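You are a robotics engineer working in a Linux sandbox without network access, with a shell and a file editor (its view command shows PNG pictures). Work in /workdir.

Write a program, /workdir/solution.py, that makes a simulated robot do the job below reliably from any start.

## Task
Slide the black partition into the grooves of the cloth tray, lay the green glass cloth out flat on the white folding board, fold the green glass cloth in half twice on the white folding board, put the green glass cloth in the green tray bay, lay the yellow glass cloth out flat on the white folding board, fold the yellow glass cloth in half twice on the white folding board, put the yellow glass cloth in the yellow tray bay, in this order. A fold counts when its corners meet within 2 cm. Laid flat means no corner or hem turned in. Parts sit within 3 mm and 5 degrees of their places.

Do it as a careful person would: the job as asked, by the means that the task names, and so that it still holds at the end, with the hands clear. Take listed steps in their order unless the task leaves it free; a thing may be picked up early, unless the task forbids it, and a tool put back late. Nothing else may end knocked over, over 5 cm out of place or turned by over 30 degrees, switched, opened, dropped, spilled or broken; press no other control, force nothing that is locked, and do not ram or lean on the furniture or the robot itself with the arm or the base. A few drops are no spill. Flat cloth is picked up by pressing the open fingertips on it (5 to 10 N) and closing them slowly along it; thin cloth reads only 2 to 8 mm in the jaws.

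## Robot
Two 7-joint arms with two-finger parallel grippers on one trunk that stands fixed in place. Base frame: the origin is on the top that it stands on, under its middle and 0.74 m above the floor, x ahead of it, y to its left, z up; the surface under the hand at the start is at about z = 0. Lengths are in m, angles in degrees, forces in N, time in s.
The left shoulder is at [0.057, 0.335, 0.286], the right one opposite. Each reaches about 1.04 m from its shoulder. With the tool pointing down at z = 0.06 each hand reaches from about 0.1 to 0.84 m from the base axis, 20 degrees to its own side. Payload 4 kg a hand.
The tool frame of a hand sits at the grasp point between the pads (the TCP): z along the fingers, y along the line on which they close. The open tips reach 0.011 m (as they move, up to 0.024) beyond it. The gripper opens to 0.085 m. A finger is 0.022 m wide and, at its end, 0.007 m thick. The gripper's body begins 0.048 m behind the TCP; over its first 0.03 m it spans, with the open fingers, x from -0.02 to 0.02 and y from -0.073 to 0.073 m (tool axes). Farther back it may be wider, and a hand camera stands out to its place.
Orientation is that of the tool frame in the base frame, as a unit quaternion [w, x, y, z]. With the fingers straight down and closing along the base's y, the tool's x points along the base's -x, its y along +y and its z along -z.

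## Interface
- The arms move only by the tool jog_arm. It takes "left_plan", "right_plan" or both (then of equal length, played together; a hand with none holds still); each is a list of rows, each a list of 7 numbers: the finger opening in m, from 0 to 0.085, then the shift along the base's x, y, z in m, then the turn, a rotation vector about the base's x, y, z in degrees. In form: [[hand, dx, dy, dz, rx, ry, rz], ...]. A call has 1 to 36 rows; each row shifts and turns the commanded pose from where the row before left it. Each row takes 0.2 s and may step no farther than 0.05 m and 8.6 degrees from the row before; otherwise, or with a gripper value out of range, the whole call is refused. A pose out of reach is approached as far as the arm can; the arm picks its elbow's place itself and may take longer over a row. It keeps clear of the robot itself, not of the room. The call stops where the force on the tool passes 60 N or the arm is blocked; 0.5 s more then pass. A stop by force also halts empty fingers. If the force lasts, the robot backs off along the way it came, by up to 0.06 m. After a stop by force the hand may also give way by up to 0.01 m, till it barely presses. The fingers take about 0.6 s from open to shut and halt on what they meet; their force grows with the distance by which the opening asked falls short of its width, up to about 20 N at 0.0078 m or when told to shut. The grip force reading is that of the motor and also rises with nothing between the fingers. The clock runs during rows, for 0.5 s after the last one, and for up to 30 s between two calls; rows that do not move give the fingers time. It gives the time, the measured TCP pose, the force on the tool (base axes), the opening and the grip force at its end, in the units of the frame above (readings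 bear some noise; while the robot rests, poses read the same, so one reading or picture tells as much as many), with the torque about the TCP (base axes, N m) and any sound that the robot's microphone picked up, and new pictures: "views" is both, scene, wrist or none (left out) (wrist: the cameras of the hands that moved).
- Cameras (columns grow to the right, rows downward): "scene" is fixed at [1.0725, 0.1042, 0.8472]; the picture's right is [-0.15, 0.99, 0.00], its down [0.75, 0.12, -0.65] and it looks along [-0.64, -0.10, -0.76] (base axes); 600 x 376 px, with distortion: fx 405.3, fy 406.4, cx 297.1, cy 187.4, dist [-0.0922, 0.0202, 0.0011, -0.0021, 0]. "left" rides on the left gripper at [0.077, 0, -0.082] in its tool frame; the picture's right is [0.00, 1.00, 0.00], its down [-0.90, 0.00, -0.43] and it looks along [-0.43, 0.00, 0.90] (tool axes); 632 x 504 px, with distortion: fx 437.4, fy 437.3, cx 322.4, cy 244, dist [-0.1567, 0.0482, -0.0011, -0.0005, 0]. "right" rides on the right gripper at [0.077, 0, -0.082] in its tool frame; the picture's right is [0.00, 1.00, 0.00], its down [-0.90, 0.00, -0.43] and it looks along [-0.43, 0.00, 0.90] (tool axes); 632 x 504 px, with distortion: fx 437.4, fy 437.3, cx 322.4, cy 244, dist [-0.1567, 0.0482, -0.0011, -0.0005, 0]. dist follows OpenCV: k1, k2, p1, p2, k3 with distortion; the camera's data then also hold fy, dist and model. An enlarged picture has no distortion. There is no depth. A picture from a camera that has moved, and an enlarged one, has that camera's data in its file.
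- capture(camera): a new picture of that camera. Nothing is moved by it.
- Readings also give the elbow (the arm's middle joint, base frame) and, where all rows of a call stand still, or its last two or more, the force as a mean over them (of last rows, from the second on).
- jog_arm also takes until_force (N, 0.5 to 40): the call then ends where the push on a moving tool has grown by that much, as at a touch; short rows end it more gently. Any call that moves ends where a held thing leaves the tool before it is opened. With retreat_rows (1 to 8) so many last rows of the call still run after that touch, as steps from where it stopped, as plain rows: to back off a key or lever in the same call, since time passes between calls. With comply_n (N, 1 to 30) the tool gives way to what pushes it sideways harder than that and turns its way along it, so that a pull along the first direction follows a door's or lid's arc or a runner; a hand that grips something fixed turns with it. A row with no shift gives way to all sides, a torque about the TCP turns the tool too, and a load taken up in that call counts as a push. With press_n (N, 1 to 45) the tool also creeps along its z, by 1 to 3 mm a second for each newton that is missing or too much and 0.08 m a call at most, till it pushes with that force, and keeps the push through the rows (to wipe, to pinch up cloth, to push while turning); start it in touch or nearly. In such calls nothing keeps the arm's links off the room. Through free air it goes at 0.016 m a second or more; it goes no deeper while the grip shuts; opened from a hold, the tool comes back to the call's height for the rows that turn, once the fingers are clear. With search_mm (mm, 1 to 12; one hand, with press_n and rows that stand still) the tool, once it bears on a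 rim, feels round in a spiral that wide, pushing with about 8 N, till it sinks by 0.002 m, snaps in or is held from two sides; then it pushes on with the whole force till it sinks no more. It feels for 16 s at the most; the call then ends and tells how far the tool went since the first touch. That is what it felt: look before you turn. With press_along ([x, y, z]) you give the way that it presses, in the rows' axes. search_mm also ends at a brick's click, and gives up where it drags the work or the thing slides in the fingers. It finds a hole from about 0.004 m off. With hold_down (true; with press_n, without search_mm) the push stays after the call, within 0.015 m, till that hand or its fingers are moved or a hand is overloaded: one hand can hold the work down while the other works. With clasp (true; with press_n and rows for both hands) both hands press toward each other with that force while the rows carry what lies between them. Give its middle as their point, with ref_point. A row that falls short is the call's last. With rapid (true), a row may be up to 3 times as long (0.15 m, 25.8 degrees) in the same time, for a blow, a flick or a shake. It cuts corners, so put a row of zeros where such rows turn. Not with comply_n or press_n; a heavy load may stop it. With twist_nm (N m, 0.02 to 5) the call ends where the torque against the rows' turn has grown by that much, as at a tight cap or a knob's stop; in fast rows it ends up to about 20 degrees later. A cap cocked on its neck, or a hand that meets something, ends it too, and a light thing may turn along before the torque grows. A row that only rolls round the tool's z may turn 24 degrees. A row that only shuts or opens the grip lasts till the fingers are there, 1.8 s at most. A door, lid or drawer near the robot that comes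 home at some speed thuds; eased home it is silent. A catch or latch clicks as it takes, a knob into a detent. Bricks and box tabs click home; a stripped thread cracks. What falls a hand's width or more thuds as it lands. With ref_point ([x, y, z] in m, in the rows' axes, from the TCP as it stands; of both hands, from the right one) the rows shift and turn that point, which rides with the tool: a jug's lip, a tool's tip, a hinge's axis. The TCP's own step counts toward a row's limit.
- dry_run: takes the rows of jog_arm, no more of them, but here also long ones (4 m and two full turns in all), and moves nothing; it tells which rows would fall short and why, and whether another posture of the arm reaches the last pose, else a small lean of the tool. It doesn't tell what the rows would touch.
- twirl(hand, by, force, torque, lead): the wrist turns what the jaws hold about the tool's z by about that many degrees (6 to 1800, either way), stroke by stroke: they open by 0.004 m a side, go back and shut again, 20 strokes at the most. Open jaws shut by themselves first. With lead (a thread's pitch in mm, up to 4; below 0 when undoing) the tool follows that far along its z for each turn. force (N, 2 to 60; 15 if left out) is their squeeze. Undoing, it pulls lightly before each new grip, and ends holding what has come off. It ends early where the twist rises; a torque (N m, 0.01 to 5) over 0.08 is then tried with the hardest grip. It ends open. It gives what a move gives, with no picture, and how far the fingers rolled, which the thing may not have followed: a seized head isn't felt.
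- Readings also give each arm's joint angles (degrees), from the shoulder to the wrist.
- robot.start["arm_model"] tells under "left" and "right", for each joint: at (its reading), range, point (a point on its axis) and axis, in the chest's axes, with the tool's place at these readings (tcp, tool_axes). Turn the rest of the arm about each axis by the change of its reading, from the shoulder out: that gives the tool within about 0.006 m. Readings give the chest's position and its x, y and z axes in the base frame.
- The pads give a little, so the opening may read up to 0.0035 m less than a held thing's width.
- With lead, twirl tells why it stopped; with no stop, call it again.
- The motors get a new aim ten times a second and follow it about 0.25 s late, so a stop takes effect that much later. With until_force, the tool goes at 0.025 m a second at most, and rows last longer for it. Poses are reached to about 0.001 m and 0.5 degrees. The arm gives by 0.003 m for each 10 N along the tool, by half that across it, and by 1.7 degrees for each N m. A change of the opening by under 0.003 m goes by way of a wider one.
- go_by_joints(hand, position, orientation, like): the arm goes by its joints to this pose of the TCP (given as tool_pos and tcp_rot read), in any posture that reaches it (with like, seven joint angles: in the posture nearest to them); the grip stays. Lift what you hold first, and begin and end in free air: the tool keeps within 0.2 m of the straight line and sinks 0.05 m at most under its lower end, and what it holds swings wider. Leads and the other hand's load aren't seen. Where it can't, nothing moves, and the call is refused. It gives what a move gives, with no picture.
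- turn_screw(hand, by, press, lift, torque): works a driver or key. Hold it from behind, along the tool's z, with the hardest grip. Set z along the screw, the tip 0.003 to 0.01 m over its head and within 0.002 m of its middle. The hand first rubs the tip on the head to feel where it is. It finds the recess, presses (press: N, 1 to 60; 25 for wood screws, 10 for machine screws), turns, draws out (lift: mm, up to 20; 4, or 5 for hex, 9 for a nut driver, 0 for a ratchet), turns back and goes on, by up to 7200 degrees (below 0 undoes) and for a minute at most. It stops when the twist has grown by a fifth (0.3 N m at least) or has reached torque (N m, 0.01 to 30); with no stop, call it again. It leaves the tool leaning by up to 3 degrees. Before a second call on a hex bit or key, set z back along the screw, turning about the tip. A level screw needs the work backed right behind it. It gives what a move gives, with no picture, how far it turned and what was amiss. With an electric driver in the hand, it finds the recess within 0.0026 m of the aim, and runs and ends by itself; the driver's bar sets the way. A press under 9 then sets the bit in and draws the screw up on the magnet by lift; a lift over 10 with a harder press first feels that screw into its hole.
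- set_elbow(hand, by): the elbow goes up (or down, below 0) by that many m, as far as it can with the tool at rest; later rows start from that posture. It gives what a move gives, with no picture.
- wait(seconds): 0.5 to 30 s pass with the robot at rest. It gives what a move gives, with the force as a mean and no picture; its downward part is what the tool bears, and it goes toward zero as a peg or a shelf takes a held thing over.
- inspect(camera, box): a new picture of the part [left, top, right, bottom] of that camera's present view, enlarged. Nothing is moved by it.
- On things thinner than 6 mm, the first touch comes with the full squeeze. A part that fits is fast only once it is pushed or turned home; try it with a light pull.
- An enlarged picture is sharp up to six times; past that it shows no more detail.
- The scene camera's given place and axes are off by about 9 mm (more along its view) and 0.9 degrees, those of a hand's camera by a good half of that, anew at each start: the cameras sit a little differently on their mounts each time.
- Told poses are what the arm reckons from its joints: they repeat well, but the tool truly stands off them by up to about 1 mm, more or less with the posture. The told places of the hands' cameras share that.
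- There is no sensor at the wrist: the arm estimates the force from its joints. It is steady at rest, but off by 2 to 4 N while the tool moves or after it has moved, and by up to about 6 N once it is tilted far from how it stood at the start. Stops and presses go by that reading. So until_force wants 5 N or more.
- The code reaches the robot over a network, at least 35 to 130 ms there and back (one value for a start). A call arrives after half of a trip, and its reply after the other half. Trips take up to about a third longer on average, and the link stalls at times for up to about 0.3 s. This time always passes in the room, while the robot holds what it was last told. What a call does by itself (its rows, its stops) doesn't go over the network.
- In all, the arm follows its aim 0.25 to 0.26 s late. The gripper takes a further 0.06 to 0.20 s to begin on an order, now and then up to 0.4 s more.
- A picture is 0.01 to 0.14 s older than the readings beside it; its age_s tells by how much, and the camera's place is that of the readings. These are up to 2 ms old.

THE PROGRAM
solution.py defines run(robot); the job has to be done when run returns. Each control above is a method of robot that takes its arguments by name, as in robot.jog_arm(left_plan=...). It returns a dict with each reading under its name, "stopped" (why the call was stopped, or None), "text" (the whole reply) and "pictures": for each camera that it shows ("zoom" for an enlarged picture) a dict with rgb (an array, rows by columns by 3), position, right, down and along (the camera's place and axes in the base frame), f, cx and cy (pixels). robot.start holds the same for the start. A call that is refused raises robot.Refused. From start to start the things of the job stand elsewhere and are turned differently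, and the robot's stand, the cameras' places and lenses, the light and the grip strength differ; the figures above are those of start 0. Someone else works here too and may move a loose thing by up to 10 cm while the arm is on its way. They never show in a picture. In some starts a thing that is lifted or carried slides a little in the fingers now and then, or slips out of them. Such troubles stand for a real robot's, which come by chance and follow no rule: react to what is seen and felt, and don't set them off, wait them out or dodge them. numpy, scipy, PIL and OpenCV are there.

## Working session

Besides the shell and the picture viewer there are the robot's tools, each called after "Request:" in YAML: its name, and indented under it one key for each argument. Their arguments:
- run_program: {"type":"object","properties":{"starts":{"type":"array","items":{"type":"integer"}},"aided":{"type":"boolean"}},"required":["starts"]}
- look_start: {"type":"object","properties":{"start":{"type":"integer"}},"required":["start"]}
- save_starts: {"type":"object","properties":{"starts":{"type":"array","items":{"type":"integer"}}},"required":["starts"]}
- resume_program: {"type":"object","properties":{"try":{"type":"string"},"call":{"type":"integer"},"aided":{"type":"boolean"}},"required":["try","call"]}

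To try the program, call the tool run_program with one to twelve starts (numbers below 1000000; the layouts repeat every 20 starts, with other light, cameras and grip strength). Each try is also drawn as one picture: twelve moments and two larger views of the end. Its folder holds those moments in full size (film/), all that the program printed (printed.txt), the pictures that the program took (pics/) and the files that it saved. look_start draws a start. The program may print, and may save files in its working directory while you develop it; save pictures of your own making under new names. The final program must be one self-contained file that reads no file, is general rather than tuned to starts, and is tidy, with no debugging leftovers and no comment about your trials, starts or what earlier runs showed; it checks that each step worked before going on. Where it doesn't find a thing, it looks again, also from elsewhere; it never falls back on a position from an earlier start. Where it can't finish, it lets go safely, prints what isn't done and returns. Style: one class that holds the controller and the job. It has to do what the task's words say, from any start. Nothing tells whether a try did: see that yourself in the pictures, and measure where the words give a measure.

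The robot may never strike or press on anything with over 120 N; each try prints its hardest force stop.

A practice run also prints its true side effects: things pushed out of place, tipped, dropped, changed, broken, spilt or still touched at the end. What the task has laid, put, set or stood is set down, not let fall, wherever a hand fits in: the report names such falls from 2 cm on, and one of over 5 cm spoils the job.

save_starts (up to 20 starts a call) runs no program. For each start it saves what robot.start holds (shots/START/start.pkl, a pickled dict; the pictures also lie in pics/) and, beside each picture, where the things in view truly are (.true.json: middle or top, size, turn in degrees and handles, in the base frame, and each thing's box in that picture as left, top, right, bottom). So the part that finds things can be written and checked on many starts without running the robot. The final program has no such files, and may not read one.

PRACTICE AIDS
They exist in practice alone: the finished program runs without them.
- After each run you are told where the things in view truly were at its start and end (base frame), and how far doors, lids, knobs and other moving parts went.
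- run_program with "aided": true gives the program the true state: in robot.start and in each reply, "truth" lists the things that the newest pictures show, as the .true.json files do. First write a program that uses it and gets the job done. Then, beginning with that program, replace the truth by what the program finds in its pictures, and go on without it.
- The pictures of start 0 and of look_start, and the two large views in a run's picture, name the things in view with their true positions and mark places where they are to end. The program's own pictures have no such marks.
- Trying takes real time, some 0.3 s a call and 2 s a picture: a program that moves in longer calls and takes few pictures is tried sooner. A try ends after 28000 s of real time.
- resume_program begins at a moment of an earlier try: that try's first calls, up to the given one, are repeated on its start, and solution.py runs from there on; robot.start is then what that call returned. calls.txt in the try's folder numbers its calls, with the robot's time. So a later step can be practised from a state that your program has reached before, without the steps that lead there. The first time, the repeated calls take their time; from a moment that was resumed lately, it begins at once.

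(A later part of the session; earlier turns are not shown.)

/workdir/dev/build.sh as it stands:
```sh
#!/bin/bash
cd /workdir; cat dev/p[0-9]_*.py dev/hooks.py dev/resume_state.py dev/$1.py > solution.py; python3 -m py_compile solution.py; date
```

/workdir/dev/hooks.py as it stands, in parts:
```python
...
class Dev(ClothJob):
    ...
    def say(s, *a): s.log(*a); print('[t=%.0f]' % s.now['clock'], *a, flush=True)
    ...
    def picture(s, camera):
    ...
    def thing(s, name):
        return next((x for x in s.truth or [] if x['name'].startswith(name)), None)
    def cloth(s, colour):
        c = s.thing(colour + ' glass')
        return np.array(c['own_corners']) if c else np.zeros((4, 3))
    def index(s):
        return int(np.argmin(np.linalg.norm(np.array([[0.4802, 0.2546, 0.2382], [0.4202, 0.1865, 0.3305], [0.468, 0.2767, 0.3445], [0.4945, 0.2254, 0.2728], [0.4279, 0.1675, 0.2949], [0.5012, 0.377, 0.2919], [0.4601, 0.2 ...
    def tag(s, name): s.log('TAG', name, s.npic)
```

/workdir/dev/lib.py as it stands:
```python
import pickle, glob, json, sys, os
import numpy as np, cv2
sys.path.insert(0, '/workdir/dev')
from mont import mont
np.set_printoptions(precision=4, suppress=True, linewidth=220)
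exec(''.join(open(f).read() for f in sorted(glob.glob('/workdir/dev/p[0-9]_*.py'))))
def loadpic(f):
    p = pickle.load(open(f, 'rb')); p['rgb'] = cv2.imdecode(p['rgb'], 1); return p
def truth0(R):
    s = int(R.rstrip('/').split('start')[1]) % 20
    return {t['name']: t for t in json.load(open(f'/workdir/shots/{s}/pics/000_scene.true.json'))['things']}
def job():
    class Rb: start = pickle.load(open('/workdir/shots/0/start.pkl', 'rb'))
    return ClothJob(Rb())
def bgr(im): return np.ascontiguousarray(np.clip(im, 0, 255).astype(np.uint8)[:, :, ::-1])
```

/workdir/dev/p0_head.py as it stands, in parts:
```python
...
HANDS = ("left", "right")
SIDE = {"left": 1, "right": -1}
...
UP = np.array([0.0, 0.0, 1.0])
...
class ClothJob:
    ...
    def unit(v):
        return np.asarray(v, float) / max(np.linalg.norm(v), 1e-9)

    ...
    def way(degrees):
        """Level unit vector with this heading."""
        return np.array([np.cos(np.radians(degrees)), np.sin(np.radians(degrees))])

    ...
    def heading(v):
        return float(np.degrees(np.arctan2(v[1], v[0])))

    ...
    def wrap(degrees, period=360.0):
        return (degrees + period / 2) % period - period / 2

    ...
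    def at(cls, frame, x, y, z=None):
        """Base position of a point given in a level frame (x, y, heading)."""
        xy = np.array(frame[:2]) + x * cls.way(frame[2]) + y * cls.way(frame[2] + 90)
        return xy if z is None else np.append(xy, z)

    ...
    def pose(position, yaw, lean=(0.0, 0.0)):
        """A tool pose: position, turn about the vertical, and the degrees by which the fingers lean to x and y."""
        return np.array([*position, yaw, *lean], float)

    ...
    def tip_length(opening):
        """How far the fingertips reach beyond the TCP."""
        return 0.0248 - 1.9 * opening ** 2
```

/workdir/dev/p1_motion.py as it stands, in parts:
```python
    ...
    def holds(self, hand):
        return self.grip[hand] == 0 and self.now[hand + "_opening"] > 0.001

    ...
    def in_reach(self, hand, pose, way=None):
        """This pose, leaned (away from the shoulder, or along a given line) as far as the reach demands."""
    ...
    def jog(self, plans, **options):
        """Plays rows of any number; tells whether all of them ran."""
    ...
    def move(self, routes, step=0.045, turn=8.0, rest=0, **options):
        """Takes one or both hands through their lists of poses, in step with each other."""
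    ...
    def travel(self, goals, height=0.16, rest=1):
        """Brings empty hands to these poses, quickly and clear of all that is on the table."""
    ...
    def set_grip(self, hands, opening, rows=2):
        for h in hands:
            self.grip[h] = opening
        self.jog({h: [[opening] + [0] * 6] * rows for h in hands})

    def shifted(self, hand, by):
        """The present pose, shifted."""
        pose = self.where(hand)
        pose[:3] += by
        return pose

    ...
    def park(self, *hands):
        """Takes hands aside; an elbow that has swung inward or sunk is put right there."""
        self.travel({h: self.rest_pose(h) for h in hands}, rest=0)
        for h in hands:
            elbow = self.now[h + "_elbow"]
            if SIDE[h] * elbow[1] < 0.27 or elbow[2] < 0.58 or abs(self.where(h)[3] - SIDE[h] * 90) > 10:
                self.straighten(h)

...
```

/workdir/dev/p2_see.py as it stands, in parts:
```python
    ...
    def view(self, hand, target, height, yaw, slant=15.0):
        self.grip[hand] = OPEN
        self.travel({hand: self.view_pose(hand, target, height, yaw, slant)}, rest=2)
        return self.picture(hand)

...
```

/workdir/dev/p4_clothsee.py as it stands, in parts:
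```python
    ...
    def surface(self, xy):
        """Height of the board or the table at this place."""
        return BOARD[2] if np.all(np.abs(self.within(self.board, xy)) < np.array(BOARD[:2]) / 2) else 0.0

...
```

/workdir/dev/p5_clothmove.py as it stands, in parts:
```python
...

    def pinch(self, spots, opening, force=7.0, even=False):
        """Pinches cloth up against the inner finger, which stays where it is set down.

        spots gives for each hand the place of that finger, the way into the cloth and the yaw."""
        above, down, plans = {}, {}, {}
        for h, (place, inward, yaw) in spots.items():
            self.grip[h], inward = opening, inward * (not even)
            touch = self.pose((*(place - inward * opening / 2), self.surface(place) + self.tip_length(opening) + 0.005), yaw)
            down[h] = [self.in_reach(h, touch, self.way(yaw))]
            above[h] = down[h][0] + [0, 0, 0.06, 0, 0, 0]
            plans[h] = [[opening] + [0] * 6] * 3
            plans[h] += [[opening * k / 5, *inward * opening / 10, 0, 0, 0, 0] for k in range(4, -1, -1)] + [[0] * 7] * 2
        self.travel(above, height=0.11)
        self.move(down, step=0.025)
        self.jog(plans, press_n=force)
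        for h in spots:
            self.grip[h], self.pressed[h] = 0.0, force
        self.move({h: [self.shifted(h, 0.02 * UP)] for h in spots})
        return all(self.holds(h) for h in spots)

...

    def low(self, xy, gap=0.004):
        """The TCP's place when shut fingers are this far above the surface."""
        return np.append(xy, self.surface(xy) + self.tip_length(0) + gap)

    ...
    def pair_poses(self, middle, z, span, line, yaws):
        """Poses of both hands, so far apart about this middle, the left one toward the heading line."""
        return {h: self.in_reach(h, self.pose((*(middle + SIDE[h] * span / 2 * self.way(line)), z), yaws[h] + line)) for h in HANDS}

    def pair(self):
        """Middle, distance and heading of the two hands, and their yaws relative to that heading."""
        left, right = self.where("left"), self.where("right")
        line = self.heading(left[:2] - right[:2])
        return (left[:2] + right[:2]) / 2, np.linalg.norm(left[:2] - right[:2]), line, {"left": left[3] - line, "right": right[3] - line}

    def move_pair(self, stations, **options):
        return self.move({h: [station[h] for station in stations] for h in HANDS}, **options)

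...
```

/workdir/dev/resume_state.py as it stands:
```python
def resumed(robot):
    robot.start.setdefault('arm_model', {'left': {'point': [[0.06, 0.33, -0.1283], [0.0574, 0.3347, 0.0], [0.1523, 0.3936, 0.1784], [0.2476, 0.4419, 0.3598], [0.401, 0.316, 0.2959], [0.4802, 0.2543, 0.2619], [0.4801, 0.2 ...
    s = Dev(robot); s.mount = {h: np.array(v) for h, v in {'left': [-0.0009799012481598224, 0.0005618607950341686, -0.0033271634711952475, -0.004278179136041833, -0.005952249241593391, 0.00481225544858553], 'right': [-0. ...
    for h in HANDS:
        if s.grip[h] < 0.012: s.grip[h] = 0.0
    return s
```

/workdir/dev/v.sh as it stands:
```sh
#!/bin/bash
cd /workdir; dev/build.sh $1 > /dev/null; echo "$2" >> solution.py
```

View /workdir/pics/m.png

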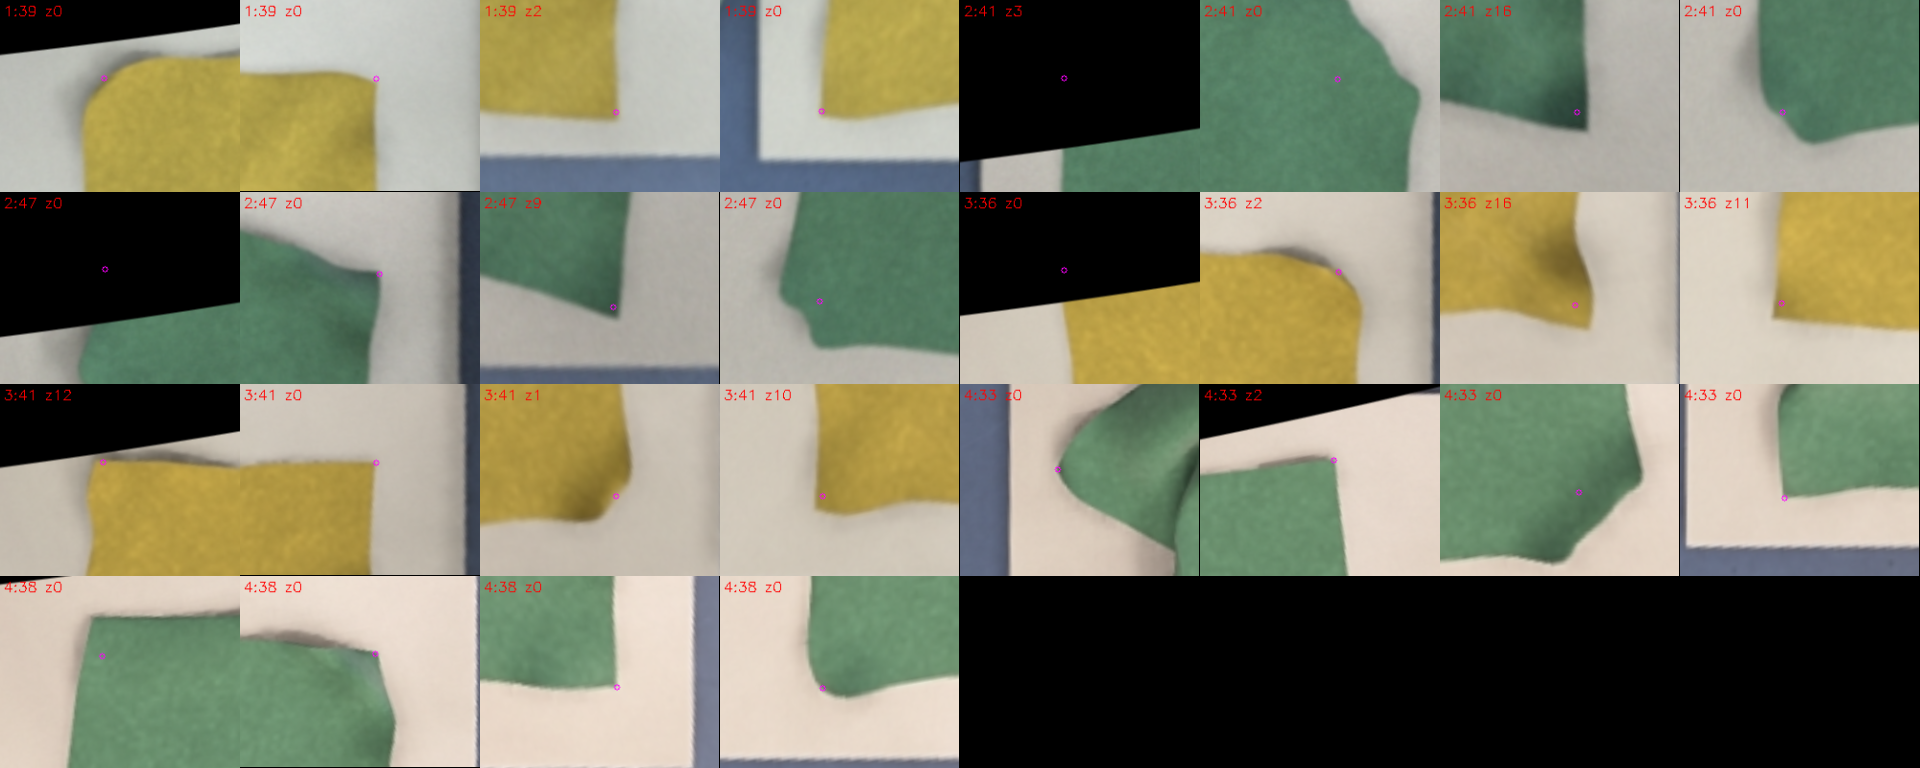

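```bash
cd /workdir/dev; python3 - <<'EOF'
s = open('p5_clothmove.py').read()
a = s.index('    def pinch(self'); b = s.index('    def low(self')
s = s[:a] + '''    def pinch(self, spots, opening, force=6.0):
        """Pinches cloth up; spots gives for each hand the place, the yaw, and how far it drifts while it shuts."""
        above, down, plans = {}, {}, {}
        for h, (place, yaw, drift) in spots.items():
            self.grip[h] = opening
            touch = self.pose((*place, self.surface(place) + self.tip_length(opening) + 0.004), yaw)
            down[h] = [self.in_reach(h, touch, self.way(yaw))]
            above[h] = down[h][0] + [0, 0, 0.05, 0, 0, 0]
            plans[h] = [[opening] + [0] * 6] * 3 + [[opening * k / 3, *drift / 3, 0, 0, 0, 0] for k in (2, 1, 0)] + [[0] * 7] * 2
        self.travel(above, height=0.1)
        self.move(down, step=0.025)
        self.jog(plans, press_n=force)
        for h in spots:
            self.grip[h], self.pressed[h] = 0.0, force
        self.move({h: [self.shifted(h, 0.02 * UP)] for h in spots}, step=0.01)
        return all(self.holds(h) for h in spots)

    def spread(self, drifts, opening, force=6.0):
        """Opens the hands while they press, which draws the pinched cloth flat again, and lifts them off."""
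        self.jog({h: [[0] * 7] * 3 + [[opening * k / 3, *drift / 3, 0, 0, 0, 0] for k in (1, 2, 3)] + [[opening] + [0] * 6]
                  for h, drift in drifts.items()}, press_n=force)
        for h in drifts:
            self.grip[h], self.pressed[h] = opening, force
        self.move({h: [self.shifted(h, 0.06 * UP)] for h in drifts}, step=0.03)

    def let_go(self, hands, opening=0.035):
        self.set_grip(hands, opening)
        self.move({h: [self.shifted(h, 0.07 * UP)] for h in hands}, step=0.025)

''' + s[b:]
open('p5_clothmove.py', 'w').write(s)
EOF
cat > e15.py <<'EOF'
def run(robot):
    s = resumed(robot); colour = 'yellow'
    def T(): s.picture('scene'); return s.cloth(colour)
    c = T()
    for (idx, sense), v in zip((({'left': (1, 0, 2), 'right': (0, 1, 3)}, 1), ({'left': (2, 3, 1), 'right': (3, 2, 0)}, -1)), V):
        spots = {}; w = 0.04
        for h, (k, j, m) in idx.items():
            u, d = s.unit(c[j][:2] - c[k][:2]), s.unit(c[m][:2] - c[k][:2])
            a, b, close = {'across': (0.022, 0.022, s.unit(u - d)), 'along': (0.025, 0.025, s.unit(u + d)), 'side': (0.01, 0.038, d), 'lead': (0.035, 0.01, u)}[v]
            yaw = s.heading(close) - 90; yaw = SIDE[h] * 135 + s.wrap(yaw - SIDE[h] * 135, 180)
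            if abs(abs(yaw) - 45) < 20: yaw += SIDE[h] * 180
            spots[h] = (c[k][:2] + a * u + b * d, yaw, u * abs(close @ u) * w / 2)
        s.pinch(spots, w); s.say(v, 'pinch', [s.now[h + '_opening'] for h in HANDS])
        if not all(s.holds(h) for h in HANDS): s.spread({h: -spots[h][2] for h in HANDS}, w); c = T(); continue
        mid, span, line, yaws = s.pair(); e = 0.135 - b - 0.014
        P = lambda x, z: s.pair_poses(s.at(s.board, sense * x, 0), z, span, 90, yaws)
        s.move_pair([P(0.02, 0.18), P(e - 0.24, 0.29)], step=0.04, rest=2); T(); s.tag('rel')
        s.move_pair([P(e - 0.12, 0.18), P(e - 0.01, 0.075), P(e + 0.02, 0.055), P(e, 0.034)], step=0.03)
        s.spread({h: -spots[h][2] for h in HANDS}, w + 0.006)
        s.park('right'); s.view('left', s.board[:2], 0.5, 5, 21); s.tag('look')
        c = s.cloth(colour); s.say('reach', np.round(np.linalg.norm(c - c.mean(0), axis=1) * 1000), 'z', np.round(c[:, 2] * 1000 - 6), s.thing(colour + ' gl')['lies_open'])
EOF
./v.sh e15 "V=['across','across']"
```

```text
(no output)
```

Request:
resume_program:
  try: "013_start1"
  call: 110
  aided: true

```text
start 1: the program ran to its end; ended at 225 s after 25 calls; force stops 0; side effects: none; picture: runs/021_start1/film.png
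truly, at the start (base frame, m): partition middle [0.32, 0.13, 0.03], turned 90.0 degrees; green glass cloth middle [0.609, -0.178, 0.016], its own corners [[0.603, -0.2, 0.001], [0.715, -0.158, 0.001], [0.601, -0.176, 0.003], [0.593, -0.166, 0.003]], 36% lying open; white folding board top [0.535, 0.105, 0.005], turned 90.0 degrees; green tray bay top [0.614, 0.415, 0.004], turned 90.0 degrees; yellow glass cloth middle [0.338, -0.277, 0.014], its own corners [[0.258, -0.239, 0.003], [0.375, -0.214, 0.001], [0.255, -0.307, 0.001], [0.252, -0.222, 0.001]], 30% lying open; yellow tray bay top [0.426, 0.415, 0.004], turned 90.0 degrees; cloth tray middle [0.52, 0.415, 0.018], turned 90.0 degrees
truly, at the end (base frame, m): partition middle [0.32, 0.13, 0.03], turned 90.0 degrees; green glass cloth middle [0.609, -0.178, 0.016], its own corners [[0.603, -0.2, 0.001], [0.715, -0.158, 0.001], [0.601, -0.176, 0.003], [0.593, -0.166, 0.003]], 36% lying open; white folding board top [0.535, 0.105, 0.005], turned 90.0 degrees; green tray bay top [0.614, 0.415, 0.004], turned 90.0 degrees; yellow glass cloth middle [0.534, 0.09, 0.008], its own corners [[0.658, -0.056, 0.012], [0.666, 0.218, 0.012], [0.412, 0.23, 0.011], [0.413, -0.034, 0.006]], 94% lying open; yellow tray bay top [0.426, 0.415, 0.004], turned 90.0 degrees
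[t=182] across pinch [0.0027, 0.0032]
[t=201] reach [188. 178. 187. 178.] z [4. 2. 0. 0.] 0.91
[t=209] across pinch [0.0027, 0.0019]
[t=225] reach [189. 182. 188. 175.] z [6. 6. 5. 0.] 0.94
```

```bash
cd /workdir/dev; ./v.sh e15 "V=['side','side']"
```

```text
(no output)
```

Request:
resume_program:
  try: "013_start1"
  call: 110
  aided: true

```text
start 1: the program ran to its end; ended at 225 s after 25 calls; force stops 0; side effects: none; picture: runs/022_start1/film.png
truly, at the start (base frame, m): partition middle [0.32, 0.13, 0.03], turned 90.0 degrees; green glass cloth middle [0.609, -0.178, 0.016], its own corners [[0.603, -0.2, 0.001], [0.715, -0.158, 0.001], [0.601, -0.176, 0.003], [0.593, -0.166, 0.003]], 36% lying open; white folding board top [0.535, 0.105, 0.005], turned 90.0 degrees; green tray bay top [0.614, 0.415, 0.004], turned 90.0 degrees; yellow glass cloth middle [0.338, -0.277, 0.014], its own corners [[0.258, -0.239, 0.003], [0.375, -0.214, 0.001], [0.255, -0.307, 0.001], [0.252, -0.222, 0.001]], 30% lying open; yellow tray bay top [0.426, 0.415, 0.004], turned 90.0 degrees; cloth tray middle [0.52, 0.415, 0.018], turned 90.0 degrees
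truly, at the end (base frame, m): partition middle [0.32, 0.13, 0.03], turned 90.0 degrees; green glass cloth middle [0.609, -0.178, 0.016], its own corners [[0.603, -0.2, 0.001], [0.715, -0.158, 0.001], [0.601, -0.176, 0.003], [0.593, -0.166, 0.003]], 36% lying open; white folding board top [0.535, 0.105, 0.005], turned 90.0 degrees; green tray bay top [0.614, 0.415, 0.004], turned 90.0 degrees; yellow glass cloth middle [0.526, 0.103, 0.01], its own corners [[0.649, -0.043, 0.006], [0.651, 0.234, 0.011], [0.485, 0.223, 0.006], [0.441, 0.006, 0.006]], 81% lying open; yellow tray bay top [0.426, 0.415, 0.004], turned 90.0 degrees
[t=181] side pinch [0.0016, 0.0024]
[t=198] reach [183. 181. 191. 172.] z [0. 4. 2. 0.] 0.91
[t=208] side pinch [0.0011, 0.0016]
[t=225] reach [175. 160. 138. 152.] z [0. 5. 0. 0.] 0.81
```

```bash
cd /workdir/dev; ./v.sh e15 "V=['along','lead']"
```

```text
(no output)
```

Request:
resume_program:
  try: "013_start1"
  call: 110
  aided: true

```text
start 1: the program ran to its end; ended at 223 s after 25 calls; force stops 0; side effects: none; picture: runs/023_start1/film.png
truly, at the start (base frame, m): partition middle [0.32, 0.13, 0.03], turned 90.0 degrees; green glass cloth middle [0.609, -0.178, 0.016], its own corners [[0.603, -0.2, 0.001], [0.715, -0.158, 0.001], [0.601, -0.176, 0.003], [0.593, -0.166, 0.003]], 36% lying open; white folding board top [0.535, 0.105, 0.005], turned 90.0 degrees; green tray bay top [0.614, 0.415, 0.004], turned 90.0 degrees; yellow glass cloth middle [0.338, -0.277, 0.014], its own corners [[0.258, -0.239, 0.003], [0.375, -0.214, 0.001], [0.255, -0.307, 0.001], [0.252, -0.222, 0.001]], 30% lying open; yellow tray bay top [0.426, 0.415, 0.004], turned 90.0 degrees; cloth tray middle [0.52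, 0.415, 0.018], turned 90.0 degrees
truly, at the end (base frame, m): partition middle [0.32, 0.13, 0.03], turned 90.0 degrees; green glass cloth middle [0.609, -0.178, 0.016], its own corners [[0.603, -0.2, 0.001], [0.715, -0.158, 0.001], [0.601, -0.176, 0.003], [0.593, -0.166, 0.003]], 36% lying open; white folding board top [0.535, 0.105, 0.005], turned 90.0 degrees; green tray bay top [0.614, 0.415, 0.004], turned 90.0 degrees; yellow glass cloth middle [0.525, 0.097, 0.012], its own corners [[0.6, -0.049, 0.007], [0.639, 0.216, 0.007], [0.41, 0.24, 0.006], [0.42, -0.01, 0.006]], 79% lying open; yellow tray bay top [0.426, 0.415, 0.004], turned 90.0 degrees
[t=180] along pinch [0.0024, 0.0016]
[t=196] reach [196. 185. 196. 178.] z [0. 2. 0. 0.] 0.97
[t=205] lead pinch [0.0032, 0.0024]
[t=222] reach [170. 169. 177. 146.] z [1. 1. 0. 0.] 0.79
```

```bash
cd /workdir/dev; sed -i 's/p\[.position.\]\[2\] \* 0.268/p["position"][2] * 0.33/' tags.py; python3 tags.py 4 480 rel,look 021_start1 022_start1 023_start1; grep -n "NOTE" ../runs/02[123]_start1/log.txt | cut -c1-230 | head
```

```text
(no output)
```

View /workdir/pics/m.png

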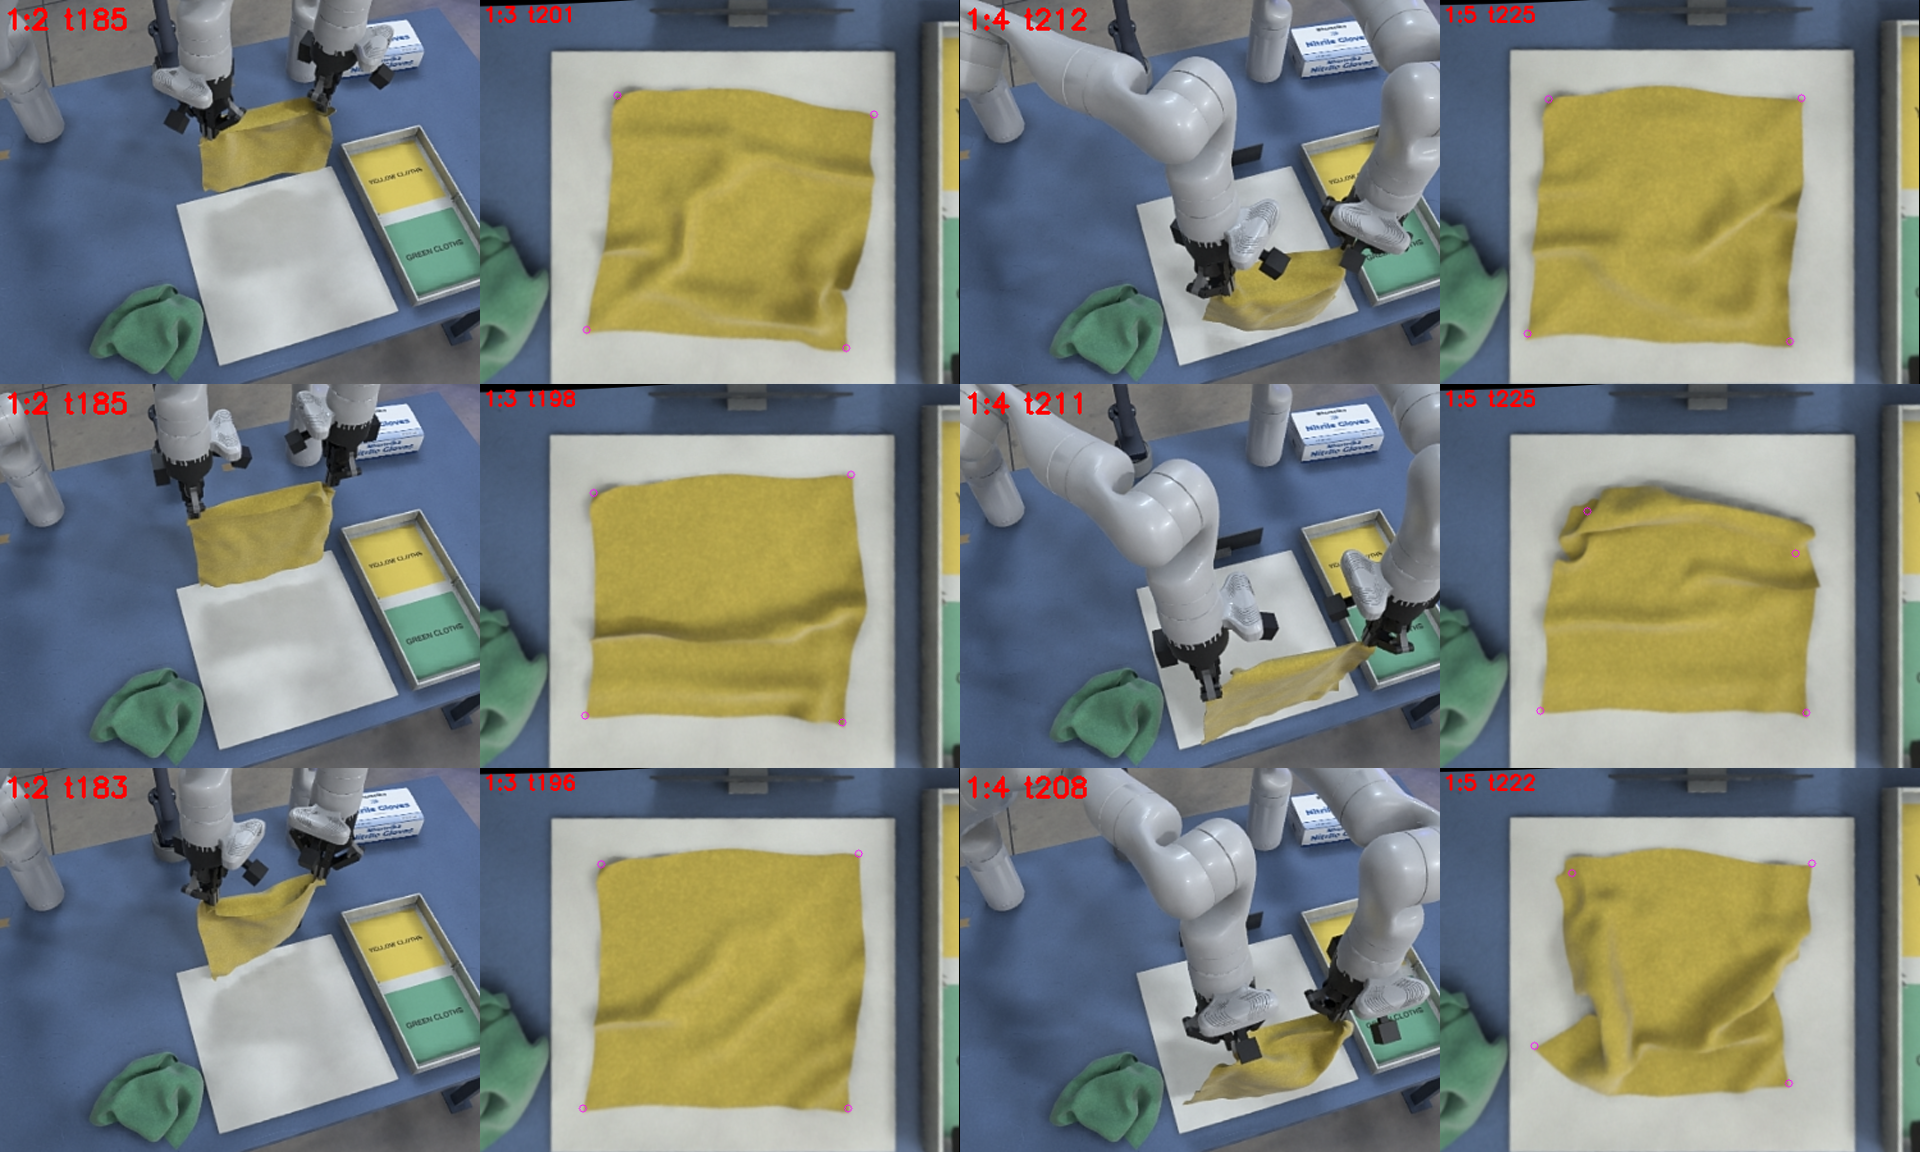

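```bash
cd /workdir; ls; ls dev; cat dev/build.sh dev/v.sh; cat dev/p0_head.py dev/p1_motion.py
```

```text
__pycache__
dev
pics
runs
shots
solution.py
start0
base.py
build.sh
cal_test.py
e1.py
e10.py
e11.py
e12.py
e13.py
e14.py
e15.py
e2.py
e3.py
e4.py
e5.py
e6.py
e7.py
e8.py
e9.py
hooks.py
kin.py
last.sh
lib.py
mont.py
p0_head.py
p1_motion.py
p2_see.py
p3_part.py
p4_clothsee.py
p5_clothmove.py
resume_state.py
state.py
t.py
tags.py
v.sh
vis.py
#!/bin/bash
cd /workdir; cat dev/p[0-9]_*.py dev/hooks.py dev/resume_state.py dev/$1.py > solution.py; python3 -m py_compile solution.py; date
#!/bin/bash
cd /workdir; dev/build.sh $1 > /dev/null; echo "$2" >> solution.py
"""Fits the partition into the cloth tray, then lays out, folds and stores two glass cloths."""
from types import SimpleNamespace

import cv2
import numpy as np
from scipy.ndimage import gaussian_filter1d, minimum_filter1d
from scipy.optimize import least_squares
from scipy.spatial.transform import Rotation

HANDS = ("left", "right")
SIDE = {"left": 1, "right": -1}
OTHER = {"left": "right", "right": "left"}
UP = np.array([0.0, 0.0, 1.0])
FINGERS_DOWN = Rotation.from_quat([0, 1, 0, 0])

OPEN = 0.085                                  # widest opening of the jaws
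CAMERA = np.array([0.077, 0.0, -0.082])       # a hand's camera in its tool frame
WRIST = 0.3095                                # from the wrist's centre to the TCP
REACH = 0.705                                 # farthest that the wrist is sent from its shoulder
YAW_RANGE = (-5.0, 275.0)                     # turns that suit the left wrist; mirrored for the right
GIVE = 0.0003                                 # m for each N along the tool

BOARD = (0.346, 0.356, 0.005)                 # size along its x and y, height of its top
TRAY = (0.38, 0.2, 0.036)
TRAY_FLOOR, TRAY_WALL = 0.004, 0.004
BAY_OFFSET = 0.094                            # from the grooves to the middle of a bay
LABEL = (0.16, 0.17)                          # the coloured floor of a bay
PARTITION = (0.003, 0.19, 0.06)
TABLE = (0.05, 0.85, -0.6, 0.75)              # where things are looked for: x from, to, y from, to


class ClothJob:
    """The two-arm controller, its picture processing and the job."""

    def __init__(self, robot):
        self.robot = robot
        self.now = robot.start
        self.grip = {h: float(np.clip(self.now[h + "_opening"], 0, OPEN)) for h in HANDS}
        self.pressed = {h: 0.0 for h in HANDS}
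        self.mount = {h: np.zeros(6) for h in HANDS}
        self.shoulder = {h: np.add(self.now["chest position"], robot.start["arm_model"][h]["point"][1]) for h in HANDS}
        self.board = self.tray = self.stand = None

    # ---------------------------------------------------------------- geometry

    @staticmethod
    def unit(v):
        return np.asarray(v, float) / max(np.linalg.norm(v), 1e-9)

    @staticmethod
    def way(degrees):
        """Level unit vector with this heading."""
        return np.array([np.cos(np.radians(degrees)), np.sin(np.radians(degrees))])

    @staticmethod
    def heading(v):
        return float(np.degrees(np.arctan2(v[1], v[0])))

    @staticmethod
    def wrap(degrees, period=360.0):
        return (degrees + period / 2) % period - period / 2

    @classmethod
    def at(cls, frame, x, y, z=None):
        """Base position of a point given in a level frame (x, y, heading)."""
        xy = np.array(frame[:2]) + x * cls.way(frame[2]) + y * cls.way(frame[2] + 90)
        return xy if z is None else np.append(xy, z)

    @classmethod
    def within(cls, frame, points):
        """Level base positions expressed in a frame (x, y, heading)."""
        d = np.asarray(points)[..., :2] - frame[:2]
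        return np.stack([d @ cls.way(frame[2]), d @ cls.way(frame[2] + 90)], -1)

    @staticmethod
    def pose(position, yaw, lean=(0.0, 0.0)):
        """A tool pose: position, turn about the vertical, and the degrees by which the fingers lean to x and y."""
        return np.array([*position, yaw, *lean], float)

    @staticmethod
    def attitude(pose):
        lean = Rotation.from_rotvec([pose[5], -pose[4], 0], degrees=True)
        return lean * Rotation.from_euler("z", pose[3], degrees=True) * FINGERS_DOWN

    @classmethod
    def as_pose(cls, position, attitude, rough_yaw):
        along = attitude.apply(UP)
        lean = cls.unit(along[:2]) * np.degrees(np.arctan2(np.hypot(*along[:2]), -along[2]))
        upright = Rotation.from_rotvec([lean[1], -lean[0], 0], degrees=True).inv() * attitude
        return cls.pose(position, rough_yaw + cls.wrap(cls.heading(upright.apply([-1, 0, 0])) - rough_yaw), lean)

    @staticmethod
    def tip_length(opening):
        """How far the fingertips reach beyond the TCP."""
        return 0.0248 - 1.9 * opening ** 2

    # ---------------------------------------------------------------- moving

    def where(self, hand):
        """The measured pose, its yaw unwound by the reading of the last joint."""
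        w, x, y, z = self.now[hand + "_tcp_rot"]
        rough = SIDE[hand] * (135 - self.now[hand + "_joint angles"][6])
        return self.as_pose(self.now[hand + "_tool_pos"], Rotation.from_quat([x, y, z, w]), rough)

    def force(self, hand):
        return np.array(self.now[hand + "_ft_force"], float)

    def holds(self, hand):
        return self.grip[hand] == 0 and self.now[hand + "_opening"] > 0.001

    def yaws(self, hand, yaw, period=180.0):
        """The yaws that this wrist can take and that equal this one but for whole periods."""
        options = self.wrap(yaw, period) + period * np.arange(-3, 4)
        return [y for y in options if YAW_RANGE[0] <= SIDE[hand] * y <= YAW_RANGE[1]]

    def stretch(self, hand, pose):
        """Distance from the shoulder to the wrist at this pose."""
        return np.linalg.norm(pose[:3] - WRIST * self.attitude(pose).apply(UP) - self.shoulder[hand])

    def in_reach(self, hand, pose, way=None):
        """This pose, leaned (away from the shoulder, or along a given line) as far as the reach demands."""
        outward = self.unit(pose[:2] - self.shoulder[hand][:2])
        way = outward if way is None else way * np.sign(way @ outward + 1e-9)
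        pose = pose.copy()
        while self.stretch(hand, pose) > REACH and np.hypot(*pose[4:]) < 50:
            pose[4:] += way
        return pose

    def jog(self, plans, **options):
        """Plays rows of any number; tells whether all of them ran."""
        for first in range(0, len(next(iter(plans.values()))), 36):
            rows = {h + "_plan": np.array(plan[first:first + 36], float).tolist() for h, plan in plans.items()}
            self.now = self.robot.jog_arm(**rows, **options)
            if self.now["stopped"]:
                return False
        return True

    def move(self, routes, step=0.045, turn=8.0, rest=0, **options):
        """Takes one or both hands through their lists of poses, in step with each other."""
        last = {h: self.where(h) for h in routes}
        for h in routes:
            last[h][:3] += GIVE * self.pressed[h] * self.attitude(last[h]).apply(UP)
            self.pressed[h] = 0.0
        plans = {h: [] for h in routes}
        for goals in zip(*routes.values()):
            legs = {h: goal - last[h] for h, goal in zip(routes, goals)}
            count = max(max(np.linalg.norm(d[:3]) / step, (abs(d[3]) + np.hypot(*d[4:])) / turn) for d in legs.values())
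            count = max(1, int(np.ceil(count)))
            for h, leg in legs.items():
                for _ in range(count):
                    goal = last[h] + leg / count
                    roll = (self.attitude(goal) * self.attitude(last[h]).inv()).as_rotvec(degrees=True)
                    plans[h].append([self.grip[h], *leg[:3] / count, *roll])
                    last[h] = goal
        for h in routes:
            plans[h] += [[self.grip[h]] + [0] * 6] * rest
        return self.jog(plans, **options)

    def travel(self, goals, height=0.16, rest=1):
        """Brings empty hands to these poses, quickly and clear of all that is on the table."""
        routes = {}
        for h, goal in goals.items():
            rise, over = self.where(h), goal.copy()
            rise[2], over[2] = max(rise[2], height), max(over[2], height)
            routes[h] = [self.in_reach(h, rise), self.in_reach(h, over), goal]
        for k in (2, 0):
            if all(np.allclose(r[k], r[1] if k else self.where(h), atol=1e-3) for h, r in routes.items()):
                routes = {h: r[:k] + r[k + 1:] for h, r in routes.items()}
        if not self.move(routes, step=0.07, turn=15.0, rest=rest, rapid=True):
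            self.move({h: [goal] for h, goal in goals.items()}, rest=rest)

    def set_grip(self, hands, opening, rows=2):
        for h in hands:
            self.grip[h] = opening
        self.jog({h: [[opening] + [0] * 6] * rows for h in hands})

    def shifted(self, hand, by):
        """The present pose, shifted."""
        pose = self.where(hand)
        pose[:3] += by
        return pose

    def rest_pose(self, hand):
        return self.pose((0.36, SIDE[hand] * 0.42, 0.26), SIDE[hand] * 90)

    def park(self, *hands):
        """Takes hands aside; an elbow that has swung inward or sunk is put right there."""
        self.travel({h: self.rest_pose(h) for h in hands}, rest=0)
        for h in hands:
            elbow = self.now[h + "_elbow"]
            if SIDE[h] * elbow[1] < 0.27 or elbow[2] < 0.58 or abs(self.where(h)[3] - SIDE[h] * 90) > 10:
                self.straighten(h)

    def straighten(self, hand):
        pose = self.rest_pose(hand)
        x, y, z, w = self.attitude(pose).as_quat()
        like = [-45, 15, -45, 112, 12, 60, 80]
        try:
            self.now = self.robot.go_by_joints(hand=hand, position=pose[:3].tolist(), orientation=[w, x, y, z], like=like)
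        except self.robot.Refused:
            self.now = self.robot.set_elbow(hand=hand, by=0.2)
```

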